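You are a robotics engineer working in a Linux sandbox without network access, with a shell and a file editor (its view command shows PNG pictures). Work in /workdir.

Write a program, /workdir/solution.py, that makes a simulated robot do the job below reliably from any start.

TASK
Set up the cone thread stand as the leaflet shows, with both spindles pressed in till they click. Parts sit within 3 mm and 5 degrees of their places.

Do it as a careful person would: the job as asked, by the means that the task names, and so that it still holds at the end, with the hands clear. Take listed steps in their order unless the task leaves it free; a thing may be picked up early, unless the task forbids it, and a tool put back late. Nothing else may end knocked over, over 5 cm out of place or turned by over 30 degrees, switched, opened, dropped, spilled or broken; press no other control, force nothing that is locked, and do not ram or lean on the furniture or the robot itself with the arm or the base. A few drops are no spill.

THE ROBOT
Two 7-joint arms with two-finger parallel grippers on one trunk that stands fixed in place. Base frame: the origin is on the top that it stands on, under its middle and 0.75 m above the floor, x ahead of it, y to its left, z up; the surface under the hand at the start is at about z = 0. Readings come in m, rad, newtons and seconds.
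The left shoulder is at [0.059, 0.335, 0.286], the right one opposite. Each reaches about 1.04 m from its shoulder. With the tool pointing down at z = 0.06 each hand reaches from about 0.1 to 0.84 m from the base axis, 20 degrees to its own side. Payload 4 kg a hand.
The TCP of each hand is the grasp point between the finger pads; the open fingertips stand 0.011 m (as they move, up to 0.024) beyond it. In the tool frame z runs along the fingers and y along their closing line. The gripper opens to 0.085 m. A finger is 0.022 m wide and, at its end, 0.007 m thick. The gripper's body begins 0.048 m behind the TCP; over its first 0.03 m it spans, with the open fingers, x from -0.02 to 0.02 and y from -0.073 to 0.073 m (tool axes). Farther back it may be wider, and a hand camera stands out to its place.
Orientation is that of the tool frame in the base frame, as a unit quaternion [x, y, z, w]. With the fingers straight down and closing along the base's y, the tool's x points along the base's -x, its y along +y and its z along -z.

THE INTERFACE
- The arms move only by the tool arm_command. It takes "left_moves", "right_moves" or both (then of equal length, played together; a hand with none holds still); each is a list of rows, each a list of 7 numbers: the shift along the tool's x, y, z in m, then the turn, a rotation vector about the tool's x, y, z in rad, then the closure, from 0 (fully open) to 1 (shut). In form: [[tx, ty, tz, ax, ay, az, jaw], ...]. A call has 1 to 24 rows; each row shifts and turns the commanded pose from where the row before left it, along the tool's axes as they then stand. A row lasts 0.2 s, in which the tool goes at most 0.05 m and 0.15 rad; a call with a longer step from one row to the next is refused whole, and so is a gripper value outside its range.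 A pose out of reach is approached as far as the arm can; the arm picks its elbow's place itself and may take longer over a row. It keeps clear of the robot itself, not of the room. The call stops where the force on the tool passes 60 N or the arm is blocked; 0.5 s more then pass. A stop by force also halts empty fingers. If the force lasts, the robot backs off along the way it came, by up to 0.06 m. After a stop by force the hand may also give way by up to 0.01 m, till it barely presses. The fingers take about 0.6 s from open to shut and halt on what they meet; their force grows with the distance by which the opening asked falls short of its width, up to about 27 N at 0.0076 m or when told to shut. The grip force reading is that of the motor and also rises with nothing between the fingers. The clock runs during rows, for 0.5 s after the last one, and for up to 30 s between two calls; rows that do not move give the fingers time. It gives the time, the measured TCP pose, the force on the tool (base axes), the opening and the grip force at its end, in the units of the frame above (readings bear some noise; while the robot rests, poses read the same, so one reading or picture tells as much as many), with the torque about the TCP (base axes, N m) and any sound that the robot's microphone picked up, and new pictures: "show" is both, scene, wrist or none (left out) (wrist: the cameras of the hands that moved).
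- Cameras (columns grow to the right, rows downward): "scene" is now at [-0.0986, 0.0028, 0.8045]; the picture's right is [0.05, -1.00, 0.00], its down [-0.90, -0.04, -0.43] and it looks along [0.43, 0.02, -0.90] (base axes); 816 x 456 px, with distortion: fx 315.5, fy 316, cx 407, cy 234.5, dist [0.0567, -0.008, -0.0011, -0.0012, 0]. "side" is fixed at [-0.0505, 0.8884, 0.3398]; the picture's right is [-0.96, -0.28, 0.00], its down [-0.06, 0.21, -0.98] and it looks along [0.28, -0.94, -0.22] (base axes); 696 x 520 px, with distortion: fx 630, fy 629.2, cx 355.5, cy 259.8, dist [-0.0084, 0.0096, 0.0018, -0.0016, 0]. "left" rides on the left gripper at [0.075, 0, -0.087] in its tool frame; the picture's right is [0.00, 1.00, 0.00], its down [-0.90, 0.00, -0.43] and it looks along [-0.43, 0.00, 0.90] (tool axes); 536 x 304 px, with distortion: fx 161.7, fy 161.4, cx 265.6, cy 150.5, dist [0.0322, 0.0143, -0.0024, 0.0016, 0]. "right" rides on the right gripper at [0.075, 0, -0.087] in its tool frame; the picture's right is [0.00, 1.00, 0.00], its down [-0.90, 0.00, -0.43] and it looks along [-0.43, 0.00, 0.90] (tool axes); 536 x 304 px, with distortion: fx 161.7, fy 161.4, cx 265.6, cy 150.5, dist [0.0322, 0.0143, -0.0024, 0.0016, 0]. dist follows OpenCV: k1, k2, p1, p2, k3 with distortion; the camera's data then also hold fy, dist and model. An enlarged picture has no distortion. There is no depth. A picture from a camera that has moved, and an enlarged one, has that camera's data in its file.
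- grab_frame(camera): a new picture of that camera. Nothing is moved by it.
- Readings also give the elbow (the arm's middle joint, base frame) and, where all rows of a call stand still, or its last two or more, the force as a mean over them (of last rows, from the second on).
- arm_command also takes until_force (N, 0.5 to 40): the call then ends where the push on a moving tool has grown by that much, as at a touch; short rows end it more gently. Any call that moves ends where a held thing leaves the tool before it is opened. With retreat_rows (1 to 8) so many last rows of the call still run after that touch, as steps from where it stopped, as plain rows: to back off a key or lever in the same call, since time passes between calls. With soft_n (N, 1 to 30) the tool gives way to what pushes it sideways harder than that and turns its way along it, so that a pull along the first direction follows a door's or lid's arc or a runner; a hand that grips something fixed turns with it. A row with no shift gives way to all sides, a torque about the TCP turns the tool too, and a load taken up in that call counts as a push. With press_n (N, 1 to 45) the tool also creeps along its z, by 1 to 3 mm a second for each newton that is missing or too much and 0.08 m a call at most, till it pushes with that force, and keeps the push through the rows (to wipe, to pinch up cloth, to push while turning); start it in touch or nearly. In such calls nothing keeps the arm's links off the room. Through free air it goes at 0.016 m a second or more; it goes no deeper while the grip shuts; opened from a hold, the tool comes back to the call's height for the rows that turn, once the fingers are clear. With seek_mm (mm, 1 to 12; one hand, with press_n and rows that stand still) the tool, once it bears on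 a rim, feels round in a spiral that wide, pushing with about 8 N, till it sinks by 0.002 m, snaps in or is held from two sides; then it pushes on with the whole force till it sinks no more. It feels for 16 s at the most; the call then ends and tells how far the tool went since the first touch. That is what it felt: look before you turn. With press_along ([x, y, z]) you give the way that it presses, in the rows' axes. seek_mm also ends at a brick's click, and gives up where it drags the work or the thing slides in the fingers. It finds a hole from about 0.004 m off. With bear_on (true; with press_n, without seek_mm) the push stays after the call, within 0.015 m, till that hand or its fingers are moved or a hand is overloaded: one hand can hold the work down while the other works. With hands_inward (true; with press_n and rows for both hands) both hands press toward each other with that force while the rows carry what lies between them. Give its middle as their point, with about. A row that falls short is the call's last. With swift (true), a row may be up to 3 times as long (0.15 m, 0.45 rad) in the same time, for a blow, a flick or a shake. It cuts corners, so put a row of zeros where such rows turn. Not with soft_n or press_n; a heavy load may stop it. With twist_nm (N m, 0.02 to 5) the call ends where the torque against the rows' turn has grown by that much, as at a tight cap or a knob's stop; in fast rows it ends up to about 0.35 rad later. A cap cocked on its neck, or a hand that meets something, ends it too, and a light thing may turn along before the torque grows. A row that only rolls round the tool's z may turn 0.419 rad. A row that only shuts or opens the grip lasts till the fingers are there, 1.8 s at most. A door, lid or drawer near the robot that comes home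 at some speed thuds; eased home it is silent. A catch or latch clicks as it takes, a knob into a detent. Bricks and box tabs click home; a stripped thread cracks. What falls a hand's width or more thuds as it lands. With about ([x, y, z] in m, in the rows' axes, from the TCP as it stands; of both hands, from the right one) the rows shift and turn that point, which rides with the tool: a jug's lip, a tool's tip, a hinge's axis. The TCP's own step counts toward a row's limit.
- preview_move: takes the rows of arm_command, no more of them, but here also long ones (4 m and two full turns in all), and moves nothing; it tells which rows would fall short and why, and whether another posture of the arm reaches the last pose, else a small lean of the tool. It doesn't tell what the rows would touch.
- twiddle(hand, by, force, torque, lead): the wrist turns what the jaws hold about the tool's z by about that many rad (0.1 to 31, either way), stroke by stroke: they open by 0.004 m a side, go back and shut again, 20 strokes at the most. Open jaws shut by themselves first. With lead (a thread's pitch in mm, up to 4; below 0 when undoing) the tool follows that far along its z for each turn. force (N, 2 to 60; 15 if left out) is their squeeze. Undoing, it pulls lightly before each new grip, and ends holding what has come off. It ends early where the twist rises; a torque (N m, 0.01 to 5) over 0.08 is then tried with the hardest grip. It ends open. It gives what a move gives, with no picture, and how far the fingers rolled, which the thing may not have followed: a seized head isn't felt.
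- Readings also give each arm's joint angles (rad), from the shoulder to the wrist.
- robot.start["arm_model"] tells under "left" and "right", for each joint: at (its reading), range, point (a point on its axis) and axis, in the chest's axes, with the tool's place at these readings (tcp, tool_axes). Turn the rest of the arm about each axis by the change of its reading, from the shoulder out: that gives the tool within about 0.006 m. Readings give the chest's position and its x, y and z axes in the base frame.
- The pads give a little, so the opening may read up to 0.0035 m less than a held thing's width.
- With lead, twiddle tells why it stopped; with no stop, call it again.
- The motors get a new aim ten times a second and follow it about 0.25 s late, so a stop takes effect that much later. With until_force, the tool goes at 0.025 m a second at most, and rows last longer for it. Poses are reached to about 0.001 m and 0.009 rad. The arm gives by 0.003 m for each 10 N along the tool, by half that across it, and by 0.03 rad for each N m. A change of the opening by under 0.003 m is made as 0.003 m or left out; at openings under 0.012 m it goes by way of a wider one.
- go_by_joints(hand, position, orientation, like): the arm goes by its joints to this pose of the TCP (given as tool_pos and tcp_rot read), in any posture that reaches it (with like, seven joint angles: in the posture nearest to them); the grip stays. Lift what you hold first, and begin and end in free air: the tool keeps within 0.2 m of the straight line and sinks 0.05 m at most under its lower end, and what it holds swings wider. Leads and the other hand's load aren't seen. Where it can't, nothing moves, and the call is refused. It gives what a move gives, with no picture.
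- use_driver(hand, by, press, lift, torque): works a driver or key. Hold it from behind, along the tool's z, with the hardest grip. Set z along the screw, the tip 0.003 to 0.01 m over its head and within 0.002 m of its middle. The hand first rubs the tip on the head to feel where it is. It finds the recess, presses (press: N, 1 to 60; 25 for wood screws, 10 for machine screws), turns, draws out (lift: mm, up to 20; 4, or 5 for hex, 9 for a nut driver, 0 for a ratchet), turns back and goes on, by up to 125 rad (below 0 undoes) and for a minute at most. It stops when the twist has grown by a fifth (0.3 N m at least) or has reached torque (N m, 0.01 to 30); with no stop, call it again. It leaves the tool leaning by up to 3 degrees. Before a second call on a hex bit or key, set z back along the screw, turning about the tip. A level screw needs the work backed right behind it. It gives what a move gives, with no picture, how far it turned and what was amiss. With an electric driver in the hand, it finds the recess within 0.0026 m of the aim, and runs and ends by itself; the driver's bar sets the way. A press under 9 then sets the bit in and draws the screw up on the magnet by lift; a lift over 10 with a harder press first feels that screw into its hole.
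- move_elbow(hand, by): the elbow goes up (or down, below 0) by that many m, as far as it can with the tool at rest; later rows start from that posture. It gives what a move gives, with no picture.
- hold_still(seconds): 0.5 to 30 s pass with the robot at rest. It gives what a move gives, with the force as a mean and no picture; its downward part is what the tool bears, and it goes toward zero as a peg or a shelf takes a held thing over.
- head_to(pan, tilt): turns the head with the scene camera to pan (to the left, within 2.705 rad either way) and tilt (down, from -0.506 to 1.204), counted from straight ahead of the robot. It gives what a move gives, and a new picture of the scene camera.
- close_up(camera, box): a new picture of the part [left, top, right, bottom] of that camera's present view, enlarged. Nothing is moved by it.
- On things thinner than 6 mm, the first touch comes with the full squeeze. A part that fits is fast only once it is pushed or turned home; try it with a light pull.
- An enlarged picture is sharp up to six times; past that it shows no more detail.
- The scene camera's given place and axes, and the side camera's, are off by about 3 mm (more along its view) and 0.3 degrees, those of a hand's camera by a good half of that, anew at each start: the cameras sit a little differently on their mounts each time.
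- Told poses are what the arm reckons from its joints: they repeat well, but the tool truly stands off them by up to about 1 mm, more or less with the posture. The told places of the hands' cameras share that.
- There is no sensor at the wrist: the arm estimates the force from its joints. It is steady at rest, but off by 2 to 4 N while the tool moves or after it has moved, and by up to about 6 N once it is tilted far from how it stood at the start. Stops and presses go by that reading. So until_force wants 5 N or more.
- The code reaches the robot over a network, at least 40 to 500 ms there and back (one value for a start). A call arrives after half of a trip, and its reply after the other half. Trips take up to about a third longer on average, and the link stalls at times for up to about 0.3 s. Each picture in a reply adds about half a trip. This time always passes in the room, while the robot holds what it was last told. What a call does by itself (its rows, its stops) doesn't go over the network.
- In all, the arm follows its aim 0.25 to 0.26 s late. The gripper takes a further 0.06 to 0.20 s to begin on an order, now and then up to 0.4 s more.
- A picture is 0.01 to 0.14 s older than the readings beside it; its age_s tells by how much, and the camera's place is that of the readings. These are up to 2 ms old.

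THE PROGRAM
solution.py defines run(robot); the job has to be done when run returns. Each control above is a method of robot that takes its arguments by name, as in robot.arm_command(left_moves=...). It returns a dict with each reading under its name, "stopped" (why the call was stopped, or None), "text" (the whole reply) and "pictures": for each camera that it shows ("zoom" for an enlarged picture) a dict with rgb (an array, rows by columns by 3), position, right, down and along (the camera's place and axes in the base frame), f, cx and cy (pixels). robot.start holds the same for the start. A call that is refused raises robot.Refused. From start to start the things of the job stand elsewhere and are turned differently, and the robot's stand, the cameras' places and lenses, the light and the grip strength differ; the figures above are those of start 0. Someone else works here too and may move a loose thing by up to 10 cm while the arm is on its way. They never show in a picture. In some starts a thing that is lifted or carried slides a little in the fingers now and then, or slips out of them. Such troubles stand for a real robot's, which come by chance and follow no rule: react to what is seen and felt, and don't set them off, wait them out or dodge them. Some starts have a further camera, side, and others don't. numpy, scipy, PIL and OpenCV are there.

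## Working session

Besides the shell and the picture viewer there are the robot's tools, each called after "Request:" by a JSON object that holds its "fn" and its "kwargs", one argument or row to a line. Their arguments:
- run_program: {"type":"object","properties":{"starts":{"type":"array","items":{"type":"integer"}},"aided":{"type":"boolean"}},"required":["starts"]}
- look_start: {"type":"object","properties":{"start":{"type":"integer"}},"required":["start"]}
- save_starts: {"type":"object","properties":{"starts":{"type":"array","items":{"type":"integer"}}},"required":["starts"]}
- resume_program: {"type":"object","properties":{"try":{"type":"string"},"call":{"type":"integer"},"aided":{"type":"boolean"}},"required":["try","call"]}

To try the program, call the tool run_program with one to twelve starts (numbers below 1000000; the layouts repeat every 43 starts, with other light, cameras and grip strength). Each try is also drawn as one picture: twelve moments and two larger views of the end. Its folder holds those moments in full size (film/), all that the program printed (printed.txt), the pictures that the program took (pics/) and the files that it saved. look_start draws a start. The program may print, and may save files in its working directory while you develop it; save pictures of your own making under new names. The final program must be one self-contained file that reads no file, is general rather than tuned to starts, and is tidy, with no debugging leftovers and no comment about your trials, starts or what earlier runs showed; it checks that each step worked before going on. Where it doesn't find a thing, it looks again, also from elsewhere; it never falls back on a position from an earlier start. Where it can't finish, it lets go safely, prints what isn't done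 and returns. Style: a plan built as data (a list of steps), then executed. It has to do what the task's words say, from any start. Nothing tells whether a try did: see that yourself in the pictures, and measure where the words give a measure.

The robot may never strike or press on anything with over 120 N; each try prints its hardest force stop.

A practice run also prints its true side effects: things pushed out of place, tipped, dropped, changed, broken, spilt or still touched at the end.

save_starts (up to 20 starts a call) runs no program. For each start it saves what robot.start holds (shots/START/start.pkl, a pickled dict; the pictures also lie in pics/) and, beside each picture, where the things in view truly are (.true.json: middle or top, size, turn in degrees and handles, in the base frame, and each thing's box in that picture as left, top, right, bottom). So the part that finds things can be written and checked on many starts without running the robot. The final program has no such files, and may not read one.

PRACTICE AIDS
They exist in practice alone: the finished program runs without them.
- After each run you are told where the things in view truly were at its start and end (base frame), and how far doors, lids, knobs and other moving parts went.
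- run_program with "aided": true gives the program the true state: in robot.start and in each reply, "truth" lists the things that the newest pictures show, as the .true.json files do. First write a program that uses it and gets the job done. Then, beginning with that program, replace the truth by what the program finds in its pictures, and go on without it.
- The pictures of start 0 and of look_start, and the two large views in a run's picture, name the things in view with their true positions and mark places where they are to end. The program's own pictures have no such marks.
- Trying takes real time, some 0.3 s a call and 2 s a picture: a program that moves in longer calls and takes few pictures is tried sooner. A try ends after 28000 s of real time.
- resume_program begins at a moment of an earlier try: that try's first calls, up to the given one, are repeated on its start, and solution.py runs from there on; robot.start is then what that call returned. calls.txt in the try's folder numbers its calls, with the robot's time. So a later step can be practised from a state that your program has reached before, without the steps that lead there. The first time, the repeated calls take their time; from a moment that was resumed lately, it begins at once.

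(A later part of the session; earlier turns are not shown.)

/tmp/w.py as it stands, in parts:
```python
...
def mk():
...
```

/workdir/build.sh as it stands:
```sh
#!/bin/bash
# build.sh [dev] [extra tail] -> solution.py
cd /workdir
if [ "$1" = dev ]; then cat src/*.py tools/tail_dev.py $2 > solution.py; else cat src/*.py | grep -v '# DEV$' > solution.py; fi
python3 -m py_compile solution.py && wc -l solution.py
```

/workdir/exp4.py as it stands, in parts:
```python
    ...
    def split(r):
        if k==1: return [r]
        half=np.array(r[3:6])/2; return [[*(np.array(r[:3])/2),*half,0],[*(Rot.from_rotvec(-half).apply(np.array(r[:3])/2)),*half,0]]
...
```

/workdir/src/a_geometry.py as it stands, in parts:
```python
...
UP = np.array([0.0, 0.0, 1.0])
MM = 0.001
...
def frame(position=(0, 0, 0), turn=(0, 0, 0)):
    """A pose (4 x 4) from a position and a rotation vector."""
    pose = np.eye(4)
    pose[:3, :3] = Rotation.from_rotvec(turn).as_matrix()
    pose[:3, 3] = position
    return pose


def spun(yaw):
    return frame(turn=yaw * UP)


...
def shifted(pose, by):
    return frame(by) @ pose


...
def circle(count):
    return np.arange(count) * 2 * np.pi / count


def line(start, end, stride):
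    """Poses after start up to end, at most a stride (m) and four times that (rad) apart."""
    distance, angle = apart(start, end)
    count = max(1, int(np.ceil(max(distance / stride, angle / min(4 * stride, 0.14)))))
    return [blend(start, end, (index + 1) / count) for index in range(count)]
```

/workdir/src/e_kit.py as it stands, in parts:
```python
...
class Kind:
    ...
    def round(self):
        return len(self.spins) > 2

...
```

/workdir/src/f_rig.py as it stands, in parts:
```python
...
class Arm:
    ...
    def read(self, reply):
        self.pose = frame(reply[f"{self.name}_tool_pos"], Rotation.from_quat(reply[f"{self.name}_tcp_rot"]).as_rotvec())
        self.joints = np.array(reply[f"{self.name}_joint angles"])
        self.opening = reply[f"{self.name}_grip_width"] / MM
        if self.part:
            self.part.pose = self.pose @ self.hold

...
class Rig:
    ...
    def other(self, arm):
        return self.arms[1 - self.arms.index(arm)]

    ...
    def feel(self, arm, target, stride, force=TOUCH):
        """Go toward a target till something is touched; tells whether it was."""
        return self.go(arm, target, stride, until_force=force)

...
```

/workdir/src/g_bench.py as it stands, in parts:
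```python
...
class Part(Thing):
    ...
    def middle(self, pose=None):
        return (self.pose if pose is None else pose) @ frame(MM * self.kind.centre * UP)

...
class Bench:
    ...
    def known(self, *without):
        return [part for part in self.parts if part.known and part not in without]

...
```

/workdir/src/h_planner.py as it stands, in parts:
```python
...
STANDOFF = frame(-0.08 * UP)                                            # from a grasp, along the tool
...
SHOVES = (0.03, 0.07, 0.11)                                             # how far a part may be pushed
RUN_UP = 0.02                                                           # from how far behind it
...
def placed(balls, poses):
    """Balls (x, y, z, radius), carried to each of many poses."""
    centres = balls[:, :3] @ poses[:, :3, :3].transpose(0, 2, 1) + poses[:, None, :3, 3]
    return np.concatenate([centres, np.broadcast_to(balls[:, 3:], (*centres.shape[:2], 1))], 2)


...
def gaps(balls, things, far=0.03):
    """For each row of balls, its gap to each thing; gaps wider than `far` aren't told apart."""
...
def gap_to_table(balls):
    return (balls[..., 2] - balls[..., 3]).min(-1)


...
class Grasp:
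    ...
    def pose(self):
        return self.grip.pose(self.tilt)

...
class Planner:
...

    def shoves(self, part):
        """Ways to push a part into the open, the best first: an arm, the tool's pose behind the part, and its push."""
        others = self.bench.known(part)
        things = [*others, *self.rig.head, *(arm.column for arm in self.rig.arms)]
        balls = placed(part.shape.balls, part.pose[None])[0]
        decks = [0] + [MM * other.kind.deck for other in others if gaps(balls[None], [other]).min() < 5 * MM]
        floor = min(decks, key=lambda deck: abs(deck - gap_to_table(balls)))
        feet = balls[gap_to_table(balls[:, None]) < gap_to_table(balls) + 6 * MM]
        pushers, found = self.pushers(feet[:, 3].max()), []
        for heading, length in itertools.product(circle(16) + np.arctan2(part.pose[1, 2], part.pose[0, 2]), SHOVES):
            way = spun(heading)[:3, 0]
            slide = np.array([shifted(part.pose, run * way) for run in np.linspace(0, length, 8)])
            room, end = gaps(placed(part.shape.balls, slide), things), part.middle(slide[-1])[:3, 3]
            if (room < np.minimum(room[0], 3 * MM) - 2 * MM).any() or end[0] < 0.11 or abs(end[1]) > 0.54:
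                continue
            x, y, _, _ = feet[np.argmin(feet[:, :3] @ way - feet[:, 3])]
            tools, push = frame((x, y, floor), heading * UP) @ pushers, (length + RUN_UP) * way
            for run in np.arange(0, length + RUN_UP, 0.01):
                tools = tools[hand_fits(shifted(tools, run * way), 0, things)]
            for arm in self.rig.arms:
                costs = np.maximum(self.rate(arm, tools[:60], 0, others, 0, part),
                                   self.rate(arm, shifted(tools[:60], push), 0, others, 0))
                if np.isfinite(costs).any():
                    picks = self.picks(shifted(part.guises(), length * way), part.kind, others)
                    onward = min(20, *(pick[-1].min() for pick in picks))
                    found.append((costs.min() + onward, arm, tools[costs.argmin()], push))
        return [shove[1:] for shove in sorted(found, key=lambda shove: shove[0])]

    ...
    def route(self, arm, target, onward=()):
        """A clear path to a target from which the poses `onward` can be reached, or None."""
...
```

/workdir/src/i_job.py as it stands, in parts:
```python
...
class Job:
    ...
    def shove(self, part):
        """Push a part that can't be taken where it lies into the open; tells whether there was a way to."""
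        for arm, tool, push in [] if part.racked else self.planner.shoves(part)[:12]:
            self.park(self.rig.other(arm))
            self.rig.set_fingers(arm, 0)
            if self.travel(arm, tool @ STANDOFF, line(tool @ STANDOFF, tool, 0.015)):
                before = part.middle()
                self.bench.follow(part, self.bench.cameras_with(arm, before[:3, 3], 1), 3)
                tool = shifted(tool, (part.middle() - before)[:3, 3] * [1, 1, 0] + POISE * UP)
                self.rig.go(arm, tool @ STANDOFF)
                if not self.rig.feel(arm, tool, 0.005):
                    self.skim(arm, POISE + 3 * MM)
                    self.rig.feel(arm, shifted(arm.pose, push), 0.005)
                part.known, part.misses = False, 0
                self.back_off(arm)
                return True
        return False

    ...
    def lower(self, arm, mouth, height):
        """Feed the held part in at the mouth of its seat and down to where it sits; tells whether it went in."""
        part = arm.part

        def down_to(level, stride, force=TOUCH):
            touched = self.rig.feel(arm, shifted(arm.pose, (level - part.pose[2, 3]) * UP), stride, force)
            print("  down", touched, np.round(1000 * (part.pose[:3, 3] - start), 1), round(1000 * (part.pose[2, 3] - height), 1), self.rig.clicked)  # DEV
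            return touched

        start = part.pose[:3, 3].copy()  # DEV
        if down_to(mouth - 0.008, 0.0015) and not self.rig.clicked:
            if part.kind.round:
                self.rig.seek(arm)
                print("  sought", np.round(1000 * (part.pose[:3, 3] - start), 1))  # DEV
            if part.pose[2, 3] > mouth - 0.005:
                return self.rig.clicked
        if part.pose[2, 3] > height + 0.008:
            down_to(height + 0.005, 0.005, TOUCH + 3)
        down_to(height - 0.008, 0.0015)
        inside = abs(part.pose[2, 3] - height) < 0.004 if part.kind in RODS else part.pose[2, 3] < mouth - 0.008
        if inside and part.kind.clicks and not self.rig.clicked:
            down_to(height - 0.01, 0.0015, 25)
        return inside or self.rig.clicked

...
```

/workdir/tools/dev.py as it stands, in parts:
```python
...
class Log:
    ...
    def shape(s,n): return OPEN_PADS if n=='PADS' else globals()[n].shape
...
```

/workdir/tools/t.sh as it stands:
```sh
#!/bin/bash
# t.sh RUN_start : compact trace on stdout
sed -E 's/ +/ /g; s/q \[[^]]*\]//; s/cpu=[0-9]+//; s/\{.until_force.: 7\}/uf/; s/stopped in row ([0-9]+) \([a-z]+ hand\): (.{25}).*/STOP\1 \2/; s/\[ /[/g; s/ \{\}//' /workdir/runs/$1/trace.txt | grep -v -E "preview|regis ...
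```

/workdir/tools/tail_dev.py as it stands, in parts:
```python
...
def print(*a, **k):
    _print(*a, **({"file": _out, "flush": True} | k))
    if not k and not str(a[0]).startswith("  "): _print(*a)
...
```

```bash
cd /workdir && cp -r src /tmp/src_ctx10_0 && cat tools/sub.py tools/mkresume.py && python3 - <<'E'
import re
p='/workdir/src/h_planner.py';s=open(p).read()
a=s.index("    def shoves(self, part):");b=s.index("            for run in np.arange(0, length + RUN_UP, 0.01):")
s=s[:a]+'''    def shoves(self, part, wedged=False):
        """Ways to push a part into the open, the best first: an arm, the tool's pose behind the part, and its push.
        One that is wedged in gets a short push, which may meet it higher up and nudge what lies beside it."""
        lengths, reach, nudge = (SHOVES[:1], 30 * MM, 8 * MM) if wedged else (SHOVES, 6 * MM, 2 * MM)
        others = self.bench.known(part)
        things = [*others, *self.rig.head, *(arm.column for arm in self.rig.arms)]
        balls = placed(part.shape.balls, part.pose[None])[0]
        decks = [0] + [MM * other.kind.deck for other in others if gaps(balls[None], [other]).min() < 5 * MM]
        floor = min(decks, key=lambda deck: abs(deck - gap_to_table(balls)))
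        feet = balls[gap_to_table(balls[:, None]) < gap_to_table(balls) + reach]
        pushers, found = functools.cache(self.pushers), []
        for heading, length in itertools.product(circle(16) + np.arctan2(part.pose[1, 2], part.pose[0, 2]), lengths):
            way = spun(heading)[:3, 0]
            slide = np.array([shifted(part.pose, run * way) for run in np.linspace(0, length, 8)])
            room, end = gaps(placed(part.shape.balls, slide), things), part.middle(slide[-1])[:3, 3]
            if (room < np.minimum(room[0], 3 * MM) - nudge).any() or end[0] < 0.11 or abs(end[1]) > 0.54:
                continue
            x, y, z, radius = feet[np.argmin(feet[:, :3] @ way - feet[:, 3])]
            level, radius = (max(z - radius, floor), radius) if wedged else (floor, feet[:, 3].max())
            tools, push = frame((x, y, level), heading * UP) @ pushers(radius), (length + RUN_UP) * way
'''+s[b:]
open(p,'w').write(s)
p='/workdir/src/i_job.py';s=open(p).read()
o='''        for arm, tool, push in [] if part.racked else self.planner.shoves(part)[:12]:
'''
assert o in s
s=s.replace(o,'''        shoves = [] if part.racked else self.planner.shoves(part) or self.planner.shoves(part, wedged=True)
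        for arm, tool, push in shoves[:12]:
''')
o=s[s.index("            touched = self.rig.feel(arm, shifted(arm.pose, (level"):s.index("        start = part.pose[:3, 3].copy()")]
s=s.replace(o,'''            print("  down from", np.round(1000 * (part.pose[:3, 3] - start), 1), round(1000 * (part.pose[2, 3] - height), 1), self.rig.clicked)  # DEV
            return self.rig.feel(arm, shifted(arm.pose, (level - part.pose[2, 3]) * UP), stride, force)

''')
open(p,'w').write(s)
E
cat > /tmp/w3.py <<'E'
exec(open('/tmp/w.py').read().split("if __name__=='__main__':\n")[0])
job,part=mk();t=time.time()
print(len(job.planner.shoves(part)),time.time()-t)
for arm,tool,push in job.planner.shoves(part,True):
    path=job.planner.route(arm,tool@STANDOFF,line(tool@STANDOFF,tool,.015))
    print(arm.name,tool[:3,3],tool[:3,2],push,None if path is None else len(path),time.time()-t)
    arm.opening=0
    path=job.planner.route(arm,tool@STANDOFF,line(tool@STANDOFF,tool,.015));print(None if path is None else len(path))
E
OMP_NUM_THREADS=1 timeout 500 python3 /tmp/w3.py; grep -n -B3 -A3 "left the tool" runs/036_start16/calls.txt | cut -c1-200 | tail -12; bash tools/t.sh 036_start16 | sed -n 233,241p | cut -c1-200
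```

```text
def sub(p,*pairs):
    p='/workdir/'+p;s=open(p).read()
    for a,b in pairs:
        assert s.count(a)==1,(p,a,s.count(a))
        s=s.replace(a,b)
    open(p,'w').write(s)
def between(p,a,b,new):
    p='/workdir/'+p;s=open(p).read();i=s.index(a);j=s.index(b,i) if b else len(s);open(p,'w').write(s[:i]+new+s[j:])
# mkresume.py RUN_start done_steps lost_name -> /tmp/exp.py (tail for resume_program)
import sys,pickle,numpy as np
run,done,lost=sys.argv[1],int(sys.argv[2]),sys.argv[3];n=int(run.split('start')[1])
S=pickle.load(open(f'/workdir/shots/{n if n in (64,66) else n%43}/start.pkl','rb'));V=pickle.load(open(f'/workdir/runs/{run}/survey.pkl','rb'))
keep={k:S[k] for k in ('arm_model','chest position','chest axes')}
open('/tmp/exp.py','w').write(f'''
KEEP={keep!r}
SURVEY={[p.tolist() for _,_,p in V]!r}
class Proxy:
    def __init__(s,r): s.r=r
    def __getattr__(s,k): return getattr(s.r,k)
def _resumed(self):
    b=self.bench
    for p,pose in zip(b.parts,SURVEY): b.put(p,np.array(pose))
    for step in WHOLE[:{done}]: next(p for p in b.parts if p.kind is step.kind and p.seat is None).seat=step.seat
    b.put(b.base,b.base.pose)
    next(p for p in b.parts if p.name=={lost!r} and p.seat is None).known=False
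    for arm in self.rig.arms: arm.asked=arm.opening
    self.park_both()
    for arm in self.rig.arms: self.rig.set_fingers(arm,85); self.rig.calibrate(arm)
    b.register(self.rig.look(self.rig.scene,b.base.corners(),0.02))
WHOLE=list(PLAN);PLAN[:]=PLAN[{done}:];Job.survey=_resumed
_run3=run
def run(robot):
    p=Proxy(robot);p.start={{**KEEP,**robot.start,'pictures':{{c:robot.grab_frame(camera=c)['pictures'][c] for c in ('scene','left','right')}}}}
    _run3(p)
''')
import base64
L=pickle.load(open(f'/workdir/runs/{run}/log.pkl','rb'))
blob=base64.b64encode(pickle.dumps(L['views'][4:8])).decode()
open('/tmp/exp.py','a').write(f'''
import base64
def _resumed2(self):
    _resumed(self)
    for e in pickle.loads(base64.b64decode("{blob}")):
        p=dict(e['pic']);p['rgb']=cv2.imdecode(p['rgb'],1)
        cam=next(c for c in [self.rig.scene,*self.rig.cameras.values()] if c.name==e['cam'])
        v=View(cam,p,e['pose'],e['doubt']);sc=cv2.imdecode(e['screen'],-1).astype(np.float32)/1e4;v.screen=np.where(sc>6.4,np.inf,sc).astype(np.float32)
        self.bench.earlier.append(v)
Job.survey=_resumed2
''')
0 0.09219169616699219
right [ 0.104 -0.25   0.048] [ 0.1   -0.826 -0.555] [ 0.028 -0.042  0.   ] 33 2.1023929119110107
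33
right [ 0.124 -0.246  0.05 ] [-0.224 -0.801 -0.555] [ 0.01  -0.049  0.   ] 29 2.466148614883423
29
right [ 0.1   -0.262  0.051] [-0.19  -0.802 -0.567] [ 0.042 -0.028  0.   ] 24 2.806253671646118
24
left [ 0.101 -0.265  0.052] [-0.208 -0.658 -0.724] [ 0.042 -0.028  0.   ] None 2.9957714080810547
30
left [ 0.124 -0.246  0.05 ] [-0.224 -0.801 -0.555] [ 0.01  -0.049  0.   ] 35 3.350085973739624
35
left [ 0.103 -0.257  0.053] [-0.063 -0.679 -0.731] [ 0.028 -0.042  0.   ] 33 3.706951141357422
33
right [ 0.169 -0.403  0.051] [-0.35   0.715 -0.605] [-0.028  0.042  0.   ] 19 4.044307470321655
19
 grasp right blue cone tilt 45 cost 1.8
#290 t=418  right 1 [0.1861, -0.4138, 0.0645] F [0.8, -1.2, -2.4] w 0.0467  
#291 t=420  right 3 [0.1862, -0.4137, 0.0973] F [-0.3, -0.9, -4.3] w 0.0467  
#293 t=422  right 24 [0.1805, -0.3694, 0.2303] F [0.3, -2.3, -4.7] w 0.0328  STOP8 the held thing left the t
#294 t=424  right 1 [0.1805, -0.3697, 0.2306] F [0.5, -1.9, -4.5] w 0.0667  
set the blue cone on the right holder: the blue cone slipped out of the fingers
#296 t=428  right 16 [0.3501, -0.5352, 0.371] F [-1.0, -0.5, -0.4] w 0.0667  
#297 t=429  right 1 [0.3499, -0.535, 0.3709] F [-0.8, -0.3, -0.4] w 0.0847  
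 fit264 spot BLUE_CONE ['s124', 'r125'] q0.23/0.18 [0.23 0.23] [1. 0.98] at [240.1 -174.2 24.4] moved [-0. -2. 0.1] lean 5.9
```

```bash
cd /workdir && sed -i 's/^import base64$/import base64,os\nif not os.path.exists(f"\/workdir\/runs\/{run}\/log.pkl"): sys.exit()/;' tools/mkresume.py && python3 - <<'E'
s=open('/workdir/tools/mkresume.py').read()
# undo second replacement (inside the template)
i=s.rindex('import base64,os'); j=s.index('\n',s.index('sys.exit()',i))
if s.count('import base64,os')==2: s=s[:i]+'import base64'+s[j:]
open('/workdir/tools/mkresume.py','w').write(s)
E
sed -n 288,300p runs/036_start16/calls.txt; python3 tools/mkresume.py 036_start16 5 "blue cone" && ./build.sh dev /tmp/exp.py
```

```text
288 415.1 s close_up
289 416.4 s arm_command
290 418.2 s arm_command
291 419.6 s arm_command
292 420.3 s preview_move
293 422.4 s arm_command
294 423.6 s arm_command
295 424.0 s preview_move
296 427.9 s arm_command
297 429.1 s arm_command
298 429.3 s close_up
299 429.7 s close_up
300 430.1 s close_up
2145 solution.py
```

Request:
{"fn": "resume_program", "kwargs": {
  "try": "036_start16",
  "call": 297
}}

```text
start 16: the program ran to its end; ended at 985 s after 339 calls; force stops 0; side effects: none; picture: runs/037_start16/film.png
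truly, at the start (base frame, m): thread stand base middle [0.219, -0.227, 0.017], turned 69.0 degrees; cone holder middle [0.328, -0.061, 0.023], turned -98.0 degrees; thread cone middle [0.158, -0.617, 0.023], turned -30.0 degrees; cone holder middle [0.245, -0.003, 0.027], turned 46.0 degrees; thread cone middle [0.183, -0.408, 0.051], turned 161.0 degrees; guide mast middle [0.315, -0.445, 0.121], turned -90.0 degrees; spindle middle [0.31, 0.085, 0.051], turned -90.0 degrees; spindle middle [0.31, 0.035, 0.051], turned -90.0 degrees; thread stand leaflet middle [0.513, -0.174, 0.133], turned -98.0 degrees; thread cone board middle [0.255, -0.445, 0.017], turned -90.0 degrees; spindle board middle [0.255, 0.035, 0.012], turned -90.0 degrees
truly, at the end (base frame, m): thread stand base middle [0.219, -0.227, 0.017], turned 69.0 degrees; cone holder middle [0.24, -0.173, 0.039], turned 167.0 degrees; thread cone middle [0.199, -0.281, 0.067], turned 11.0 degrees; cone holder middle [0.199, -0.281, 0.039], turned 101.0 degrees; thread cone middle [0.129, -0.503, 0.023], turned -106.0 degrees; guide mast middle [0.333, -0.463, 0.121], turned -79.0 degrees; spindle middle [0.198, -0.281, 0.05], turned -66.0 degrees; spindle middle [0.24, -0.173, 0.05], turned -143.0 degrees; doll quilt middle [0.384, 0.264, 0.021], its own corners [[0.357, 0.3, 0.001], [0.293, 0.168, 0.013], [0.444, 0.176, 0.001], [0.398, 0.353, 0.005]], 28% lying open; thread cone board middle [0.275, -0.474, 0.017], turned -79.0 degrees
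set the blue cone on the right holder: the blue cone had to be moved first
set the blue cone on the right holder: the blue cone had to be moved first
set the blue cone on the right holder: the blue cone had to be moved first
set the blue cone on the right holder: the blue cone had to be moved first
set the blue cone on the right holder: the blue cone had to be moved first
set the blue cone on the right holder: the blue cone had to be moved first
set the blue cone on the right holder: the blue cone had to be moved first
set the blue cone on the right holder: the blue cone had to be moved first
set the blue cone on the right holder: the blue cone had to be moved first
set the blue cone on the right holder: the blue cone had to be moved first
set the blue cone on the right holder: the blue cone had to be moved first
set the blue cone on the right holder: the blue cone slipped out of the fingers
not done: set the blue cone on the right holder
not done: stand the mast in its socket, eyes over the cones
```

```bash
cd /workdir && sed -i "s#awk '/surveyed/{f=1} f'#awk -v f=\$(grep -q surveyed /workdir/runs/\$1/trace.txt \&\& echo 0 || echo 1) '/surveyed/{f=1} f'#" tools/t.sh && bash tools/t.sh 037_start16 | grep -v -E "q0\.[012]" | cut -c1-170 | head -150
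```

```text
#1 t=431  right 1 [0.3502, -0.5351, 0.3704] F [-0.8, -0.2, -0.5] w 0.0847  
#2 t=432  left 1 [0.3505, 0.3691, 0.371] F [1.0, -1.3, 0.9] w 0.0847  
#3 t=433  left 1 [0.3505, 0.369, 0.371] F [1.0, -1.3, 0.9] w 0.0847  
 fit0 calibrate PADS ['l0'] q0.89/0.89 [0.89] [0.64] at [350.9 370.1 370.9] moved [0.4 1.1 -0.1] lean 179.5
#5 t=434  right 1 [0.3502, -0.5351, 0.3704] F [-0.8, -0.4, -0.4] w 0.0847  
 fit1 calibrate PADS ['r1'] q0.94/0.94 [0.94] [0.62] at [347.8 -535.4 370.8] moved [-2.4 -0.3 0.4] lean 179.9
 fit12 spot BLUE_CONE ['s7', 'r8'] q0.60/0.60 [0.64 0.55] [0.8 0.7] at [165.3 -357.9 27. ] moved [0. -0. 2.7] lean 76.0
 fit13 spot BLUE_CONE ['s9', 'r10'] q0.56/0.56 [0.63 0.49] [0.8 0.72] at [164.8 -357.6 23.8] moved [-3.7 4.4 6.5] lean 76.3
 fit14 spot BLUE_CONE ['s11', 'r12'] q0.40/0.40 [0.31 0.5 ] [0.72 0.72] at [115.2 -297. 39.4] moved [3.9 -4.2 5.6] lean 98.1
 fit15 spot BLUE_CONE ['s13', 'r14'] q0.37/0.35 [0.37 0.36] [0.73 0.75] at [119.8 -300.2 39.6] moved [0.1 0.6 14.4] lean 102.9
#20 t=450  right 1 [0.3502, -0.5351, 0.3704] F [-0.7, -0.3, -0.5] w 0.0  
#22 t=456  right 24 [0.1284, -0.1666, 0.1101] F [0.1, -1.4, 0.8] w 0.0  
#23 t=458  right 2 [0.108, -0.1806, 0.1038] F [0.2, 0.5, 1.2] w 0.0  
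 fit16 follow BLUE_CONE ['r15', 's16'] q0.67/0.65 [0.73 0.6 ] [0.59 0.56] at [161.2 -359.3 22.5] moved [-4.1 -1.4 -4.5] lean 74.9
#26 t=459  right 1 [0.1041, -0.1819, 0.1097] F [0.4, -0.3, -0.1] w 0.0  
#27 t=463  right 16 uf [0.1238, -0.2439, 0.063] F [-1.1, -0.7, 0.8] w 0.0  
#28 t=466  right 11 uf [0.123, -0.2435, 0.0534] F [-0.5, -1.5, 0.8] w 0.0  
#29 t=469  right 10 uf [0.13, -0.2934, 0.0536] F [-1.0, 1.9, -0.2] w 0.0  
#30 t=470  right 4 [0.111, -0.2319, 0.1013] F [-0.1, -1.6, -1.3] w 0.0  
set the blue cone on the right holder: the blue cone had to be moved first
#32 t=477  right 24 [0.3491, -0.5346, 0.3693] F [0.8, -0.7, -1.1] w 0.0  
#33 t=479  right 1 [0.3493, -0.5349, 0.3703] F [0.5, -0.7, -1.4] w 0.0853  
 fit26 spot BLUE_CONE ['s21', 'r22'] q0.64/0.64 [0.65 0.64] [0.63 0.6 ] at [153.8 -385.3 27.9] moved [1.5 -2.4 -1.9] lean 95.4
 fit27 spot BLUE_CONE ['s23', 'l24'] q0.53/0.52 [0.6 0.35] [0.56 0.19] at [118. -305.6 26. ] moved [-4.5 2.4 5.2] lean 65.1
 fit28 spot BLUE_CONE ['s25', 'r26'] q0.47/0.47 [0.45 0.48] [0.58 0.71] at [124.7 -312.9 22.1] moved [-0.9 0.8 -1.3] lean 86.3
 fit29 spot BLUE_CONE ['s27', 'r28'] q0.30/0.26 [0.17 0.47] [0.86 0.66] at [233. -336.8 23.4] moved [-3.3 3.4 -5.8] lean 72.5
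 fit30 spot BLUE_CONE ['s29', 'r30'] q0.30/0.24 [0.2 0.41] [0.84 0.68] at [232.4 -335.9 20.7] moved [-1.7 2.6 -4.5] lean 73.6
 fit31 follow BASE ['s31', 'r32'] q0.85/0.84 [0.88 0.83] [0.91 0.85] at [220.3 -225.2 -0.2] moved [-0. 0.4 0.1] lean 0.0
#50 t=495  right 1 [0.3493, -0.5349, 0.3703] F [0.5, -0.6, -1.5] w 0.0  
#52 t=501  right 24 [0.2432, -0.1875, 0.1301] F [0.1, -1.1, -0.1] w 0.0  
#53 t=504  right 10 [0.1332, -0.2013, 0.0888] F [-0.1, -0.2, 1.2] w 0.0  
 fit32 follow BLUE_CONE ['r33', 's34'] q0.65/0.65 [0.63 0.68] [0.85 0.56] at [152.5 -385.6 26.5] moved [-1.3 -0.3 -1.5] lean 97.4
#56 t=506  right 1 [0.1335, -0.2009, 0.098] F [-1.2, -1.7, -1.1] w 0.0  
#57 t=510  right 17 uf [0.1239, -0.266, 0.0523] F [-1.9, -0.6, 1.6] w 0.0  
#58 t=513  right 11 uf [0.1241, -0.265, 0.0419] F [-0.7, -0.6, 1.2] w 0.0  
#59 t=515  right 10 uf [0.1326, -0.2971, 0.0423] F [-0.3, -1.2, -0.1] w 0.0  STOP8 the force on the tool cha
#60 t=517  right 5 [0.1408, -0.2319, 0.0879] F [0.4, -0.3, 0.5] w 0.0  
set the blue cone on the right holder: the blue cone had to be moved first
#62 t=523  right 24 [0.3586, -0.3625, 0.2629] F [-0.6, 0.4, 0.6] w 0.0  
#63 t=526  right 11 [0.3501, -0.5341, 0.371] F [0.6, -1.5, 0.4] w 0.0  
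#64 t=527  right 1 [0.3503, -0.5335, 0.3713] F [0.6, -1.2, 0.4] w 0.0847  
 fit42 spot BLUE_CONE ['r39', 'l40'] q0.70/0.69 [0.69 0.71] [0.66 0.39] at [147.8 -403.4 25. ] moved [-3.2 -0.7 -4. ] lean 95.8
 fit43 follow BASE ['s41', 'r42'] q0.85/0.84 [0.88 0.82] [0.92 0.87] at [220.4 -225.3 -0.2] moved [0.1 -0.1 0. ] lean 0.0
#73 t=539  right 1 [0.3503, -0.5335, 0.3712] F [0.7, -1.2, 0.4] w 0.0  
#75 t=544  right 16 [0.1459, -0.4998, 0.0845] F [0.9, -1.5, -1.8] w 0.0  
 fit44 follow BLUE_CONE ['r43', 'l44'] q0.56/0.54 [0.48 0.69] [0.65 0.39] at [148.5 -404. 27. ] moved [0.7 -0.6 2. ] lean 96.6
#78 t=546  right 1 [0.1457, -0.5015, 0.0915] F [-0.3, -2.1, -2.7] w 0.0  
#79 t=550  right 16 uf [0.1394, -0.4445, 0.0356] F [0.5, -0.8, -1.6] w 0.0  
#80 t=552  right 11 uf [0.1394, -0.445, 0.0258] F [0.1, -0.8, -2.0] w 0.0  
#81 t=555  right 10 uf [0.1335, -0.4136, 0.026] F [-0.8, -1.6, -2.2] w 0.0  STOP9 the force on the tool cha
#82 t=557  right 5 [0.1394, -0.4703, 0.0831] F [0.2, -1.3, -3.0] w 0.0  
set the blue cone on the right holder: the blue cone had to be moved first
#84 t=561  right 16 [0.3507, -0.5353, 0.3694] F [0.5, -0.7, -1.4] w 0.0  
#85 t=563  right 1 [0.3506, -0.5359, 0.3686] F [-0.1, -0.2, -1.4] w 0.0853  
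 fit54 spot BLUE_CONE ['s49', 'r50'] q0.68/0.68 [0.73 0.63] [0.58 0.59] at [144.5 -391.4 29.9] moved [-0.3 0.7 0.2] lean 96.2
 fit55 follow BASE ['s51', 'r52'] q0.86/0.85 [0.89 0.84] [0.91 0.83] at [220.4 -225.4 -0.2] moved [0. -0.1 0. ] lean 0.0
#94 t=575  right 1 [0.3506, -0.5358, 0.3685] F [-0.1, 0.0, -1.4] w 0.0  
#96 t=581  right 24 [0.1252, -0.1944, 0.0954] F [0.7, 0.9, 0.5] w 0.0  
#97 t=582  right 1 [0.1138, -0.2049, 0.092] F [-1.2, 0.3, 0.5] w 0.0  
 fit56 follow BLUE_CONE ['r53', 's54'] q0.64/0.64 [0.64 0.64] [1. 0.46] at [142.4 -390.3 27.6] moved [-2.1 1.1 -2.3] lean 96.8
#100 t=584  right 1 [0.1111, -0.2034, 0.0984] F [-1.1, -0.9, -0.6] w 0.0  
#101 t=588  right 17 uf [0.1266, -0.2665, 0.0522] F [-2.1, -0.5, -0.4] w 0.0  
#102 t=591  right 11 uf [0.1271, -0.266, 0.0421] F [0.2, -0.8, 0.6] w 0.0  
#103 t=594  right 10 uf [0.1441, -0.3123, 0.0429] F [-1.0, -0.4, 0.7] w 0.0  
#104 t=595  right 5 [0.1287, -0.2492, 0.0893] F [-0.5, -1.4, -0.2] w 0.0  
set the blue cone on the right holder: the blue cone had to be moved first
#106 t=601  right 23 [0.3493, -0.5356, 0.3696] F [0.2, 0.5, -0.7] w 0.0  
#107 t=603  right 1 [0.3495, -0.5354, 0.3693] F [0.3, 0.7, -0.6] w 0.0853  
 fit66 spot BLUE_CONE ['r59', 'l60'] q0.73/0.72 [0.72 0.74] [0.72 0.35] at [132.6 -412.8 24. ] moved [-1.1 -1.2 -7.5] lean 93.8
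 fit67 follow BASE ['s61', 'r62'] q0.86/0.85 [0.89 0.83] [0.92 0.86] at [220.4 -225.3 -0.2] moved [-0. 0.1 0. ] lean 0.0
#116 t=616  right 1 [0.3495, -0.5354, 0.3693] F [0.3, 0.7, -0.4] w 0.0  
#118 t=622  right 24 [0.2316, -0.5425, 0.1385] F [0.4, -1.4, -1.8] w 0.0  
#119 t=624  right 8 [0.1796, -0.5075, 0.0867] F [-0.2, -1.7, -3.2] w 0.0  
 fit68 follow BLUE_CONE ['r63', 'l64'] q0.63/0.62 [0.55 0.79] [0.77 0.35] at [132.7 -412.2 25.9] moved [0.1 0.5 1.9] lean 94.5
#122 t=626  right 1 [0.1791, -0.507, 0.0925] F [-0.5, -2.4, -3.8] w 0.0  
#123 t=630  right 16 uf [0.1509, -0.4538, 0.0385] F [0.7, -1.5, -1.7] w 0.0  
#124 t=633  right 11 uf [0.1509, -0.4544, 0.0295] F [-0.4, -1.4, -2.2] w 0.0  
#125 t=636  right 11 uf [0.1458, -0.4117, 0.0301] F [0.3, -4.3, -2.4] w 0.0  STOP11 the force on the tool cha
#126 t=638  right 5 [0.1733, -0.4637, 0.0843] F [0.8, -1.4, -3.1] w 0.0  
set the blue cone on the right holder: the blue cone had to be moved first
#128 t=644  right 24 [0.3188, -0.557, 0.2879] F [-0.4, -1.0, -1.6] w 0.0  
#129 t=647  right 11 [0.3495, -0.5354, 0.3701] F [0.4, -0.7, -1.1] w 0.0  
#130 t=648  right 1 [0.3496, -0.5355, 0.37] F [0.4, -0.7, -1.1] w 0.0853  
 fit78 spot BLUE_CONE ['s69', 'r70'] q0.39/0.38 [0.22 0.55] [0.65 0.65] at [138.8 -313.9 24.2] moved [-2.6 3.9 -4.4] lean 81.1
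 fit80 spot BLUE_CONE ['s73', 'r74'] q0.34/0.19 [0.14 0.51] [0.59 0.68] at [143.1 -400.8 23.9] moved [7.7 -3.1 -1. ] lean 73.8
#146 t=658  right 8 [0.2994, -0.3717, 0.2596] F [1.6, -1.7, -0.6] w 0.0853  
 fit92 spot BLUE_CONE ['r83', 's84'] q0.51/0.47 [0.65 0.34] [0.77 0.59] at [145.8 -391.2 28.3] moved [-5.1 1.6 -6.5] lean 97.3
 fit93 spot BLUE_CONE ['r85', 's86'] q0.35/0.31 [0.46 0.25] [0.66 0.7 ] at [136.1 -309.7 22.2] moved [-2.4 0.4 -1.2] lean 72.6
#156 t=665  right 8 [0.3493, -0.5373, 0.3697] F [1.0, -0.3, -1.1] w 0.0853  
 fit111 spot BLUE_CONE ['s93', 'r94'] q0.71/0.71 [0.76 0.65] [0.57 0.52] at [137.3 -389.6 29.5] moved [2.1 -2.2 0.6] lean 96.4
 fit112 follow BASE ['s95', 'r96'] q0.86/0.84 [0.88 0.83] [0.91 0.82] at [220.5 -225.4 -0.1] moved [0. -0.2 0. ] lean 0.0
#167 t=680  left 1 [0.3505, 0.369, 0.3709] F [0.8, -1.6, 1.0] w 0.0  
#169 t=686  left 24 [0.2703, -0.178, 0.1777] F [-0.4, 0.3, 1.8] w 0.0  
#170 t=688  left 6 [0.1409, -0.2539, 0.1246] F [0.8, -0.3, 0.1] w 0.0  
 fit113 follow BLUE_CONE ['l97', 's98'] q0.54/0.54 [0.45 0.66] [0.68 0.48] at [135.7 -388.5 29. ] moved [-1.5 1.1 -0.5] lean 96.9
#173 t=690  left 1 [0.1398, -0.2523, 0.1325] F [0.6, -0.1, -0.1] w 0.0  
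#174 t=694  left 17 uf [0.1289, -0.2784, 0.0569] F [0.4, 0.7, -1.6] w 0.0  
#175 t=697  left 11 uf [0.129, -0.2775, 0.0474] F [-1.2, -0.5, -0.7] w 0.0  
#176 t=700  left 11 uf [0.159, -0.3172, 0.0473] F [-2.0, 1.3, 1.2] w 0.0  
#177 t=701  left 4 [0.1703, -0.2921, 0.1216] F [0.3, 0.0, -0.7] w 0.0  
set the blue cone on the right holder: the blue cone had to be moved first
#179 t=707  left 24 [0.4459, 0.1393, 0.3463] F [-0.3, -0.8, -0.4] w 0.0  
#180 t=710  left 11 [0.3505, 0.369, 0.3714] F [1.0, -1.0, 0.5] w 0.0  
#181 t=712  left 1 [0.3504, 0.369, 0.3713] F [1.3, -0.9, 0.2] w 0.0853  
 fit123 spot BLUE_CONE ['r103', 'l104'] q0.70/0.69 [0.69 0.73] [0.71 0.19] at [132.1 -411.9 24.7] moved [-3.9 0.1 -2.7] lean 93.8
 fit124 follow BASE ['s105', 'r106'] q0.85/0.85 [0.88 0.83] [0.92 0.85] at [220.5 -225.4 -0.1] moved [0. 0.1 0. ] lean 0.0
#190 t=727  right 1 [0.3497, -0.5363, 0.3692] F [1.1, 0.0, -0.8] w 0.0  
#192 t=733  right 24 [0.1985, -0.3774, 0.2247] F [0.3, -2.7, -1.5] w 0.0  
#193 t=734  right 5 [0.1819, -0.3707, 0.1065] F [-0.7, -0.7, -0.3] w 0.0  
 fit125 follow BLUE_CONE ['r107', 'l108'] q0.84/0.84 [0.86 0.83] [0.34 0.23] at [133.5 -412.3 29.1] moved [1.3 -0.4 4.4] lean 99.4
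#196 t=736  right 1 [0.1821, -0.3707, 0.1138] F [-0.1, -1.0, -2.3] w 0.0  
#197 t=740  right 17 uf [0.1525, -0.327, 0.054] F [1.3, -0.4, -1.8] w 0.0  
#198 t=743  right 11 uf [0.1524, -0.3266, 0.0437] F [1.3, -0.2, -1.1] w 0.0  
#199 t=745  right 10 uf [0.1563, -0.3362, 0.0439] F [1.3, -2.1, -1.4] w 0.0  STOP4 the force on the tool cha
#200 t=746  right 4 [0.1865, -0.3806, 0.1036] F [-0.9, -0.5, -3.9] w 0.0  
set the blue cone on the right holder: the blue cone had to be moved first
#202 t=752  right 24 [0.3439, -0.5289, 0.3792] F [0.6, -0.5, -2.7] w 0.0  
#203 t=754  right 3 [0.3502, -0.5355, 0.3682] F [1.5, 0.0, 1.1] w 0.0  
#204 t=756  right 1 [0.3505, -0.5353, 0.368] F [1.7, -0.1, 0.7] w 0.0853  
 fit135 spot BLUE_CONE ['r113', 'l114'] q0.75/0.75 [0.73 0.82] [0.75 0.14] at [129.9 -418.2 28.3] moved [-2.3 0.3 -1.4] lean 96.6
 fit136 follow BASE ['s115', 'r116'] q0.85/0.84 [0.87 0.83] [0.92 0.86] at [220.5 -225.5 -0.2] moved [0. -0.1 -0.1] lean 0.0
#213 t=769  right 1 [0.3505, -0.5353, 0.3679] F [1.7, 0.0, 0.7] w 0.0  
#215 t=775  right 24 [0.0827, -0.5488, 0.1238] F [1.4, -0.4, -1.7] w 0.0  
#216 t=777  right 7 [0.0453, -0.4795, 0.0892] F [0.2, -1.5, -2.4] w 0.0  
 fit137 follow BLUE_CONE ['r117', 'l118'] q0.63/0.61 [0.55 0.94] [0.61 0.15] at [127.4 -419. 26.4] moved [-2.5 -0.8 -1.9] lean 95.0
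#219 t=779  right 1 [0.0433, -0.4808, 0.0951] F [0.1, -1.0, -2.1] w 0.0  
#220 t=784  right 17 uf [0.0693, -0.4316, 0.0373] F [0.3, -0.5, -2.7] w 0.0  
#221 t=786  right 11 uf [0.0694, -0.4319, 0.0276] F [-0.4, -1.2, -2.4] w 0.0  
#222 t=791  right 18 uf [0.1595, -0.436, 0.0277] F [-3.9, -0.8, 0.3] w 0.0  
#223 t=792  right 4 [0.1334, -0.4857, 0.0843] F [0.4, -0.9, -3.5] w 0.0  
set the blue cone on the right holder: the blue cone had to be moved first
#225 t=798  right 24 [0.2961, -0.56, 0.2752] F [-0.5, -0.4, -2.3] w 0.0  
#226 t=800  right 7 [0.3491, -0.5368, 0.372] F [-0.2, 0.0, -0.9] w 0.0  
#227 t=802  right 1 [0.3492, -0.5364, 0.3713] F [-0.2, -0.1, -1.1] w 0.0853  
 fit147 spot BLUE_CONE ['r123', 'l124'] q0.74/0.73 [0.67 0.86] [0.7 0.41] at [139.8 -411.3 25.9] moved [-0.5 -1.2 -2.3] lean 95.8
 fit148 follow BASE ['s125', 'r126'] q0.85/0.84 [0.88 0.81] [0.92 0.85] at [220.3 -225.6 -0.1] moved [-0.2 -0.1 0. ] lean 0.0
#236 t=814  right 1 [0.3492, -0.5364, 0.3713] F [-0.3, -0.1, -1.1] w 0.0  
#238 t=820  right 24 [0.2021, -0.5387, 0.1201] F [0.1, -1.3, -1.3] w 0.0  
#239 t=822  right 5 [0.1694, -0.5105, 0.0867] F [0.6, -2.3, -2.6] w 0.0  
 fit149 follow BLUE_CONE ['r127', 'l128'] q0.57/0.55 [0.47 0.83] [1. 0.4] at [140. -409.6 25.5] moved [0.3 1.6 -0.4] lean 94.9
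#242 t=824  right 1 [0.171, -0.509, 0.0939] F [0.6, -1.2, -3.8] w 0.0  
#243 t=828  right 17 uf [0.1594, -0.4512, 0.0402] F [-0.6, -1.9, -2.3] w 0.0  
#244 t=831  right 11 uf [0.1596, -0.4519, 0.0295] F [0.5, -1.2, -2.0] w 0.0  
#245 t=834  right 10 uf [0.1447, -0.4069, 0.0302] F [0.3, -1.3, -2.2] w 0.0  STOP10 the force on the tool cha
#246 t=836  right 4 [0.1562, -0.4645, 0.085] F [0.1, -0.2, -3.5] w 0.0  
set the blue cone on the right holder: the blue cone had to be moved first
#248 t=842  right 24 [0.3177, -0.5479, 0.2929] F [0.4, -0.1, -1.5] w 0.0  
#249 t=844  right 6 [0.352, -0.5372, 0.3685] F [1.2, -1.1, -1.0] w 0.0  
#250 t=845  right 1 [0.3519, -0.5372, 0.3681] F [0.7, -1.5, -0.2] w 0.0853  
 fit159 spot BLUE_CONE ['s133', 'r134'] q0.63/0.62 [0.66 0.59] [0.55 0.51] at [140.4 -386.9 29.7] moved [-1.3 1.4 -0.8] lean 96.4
```

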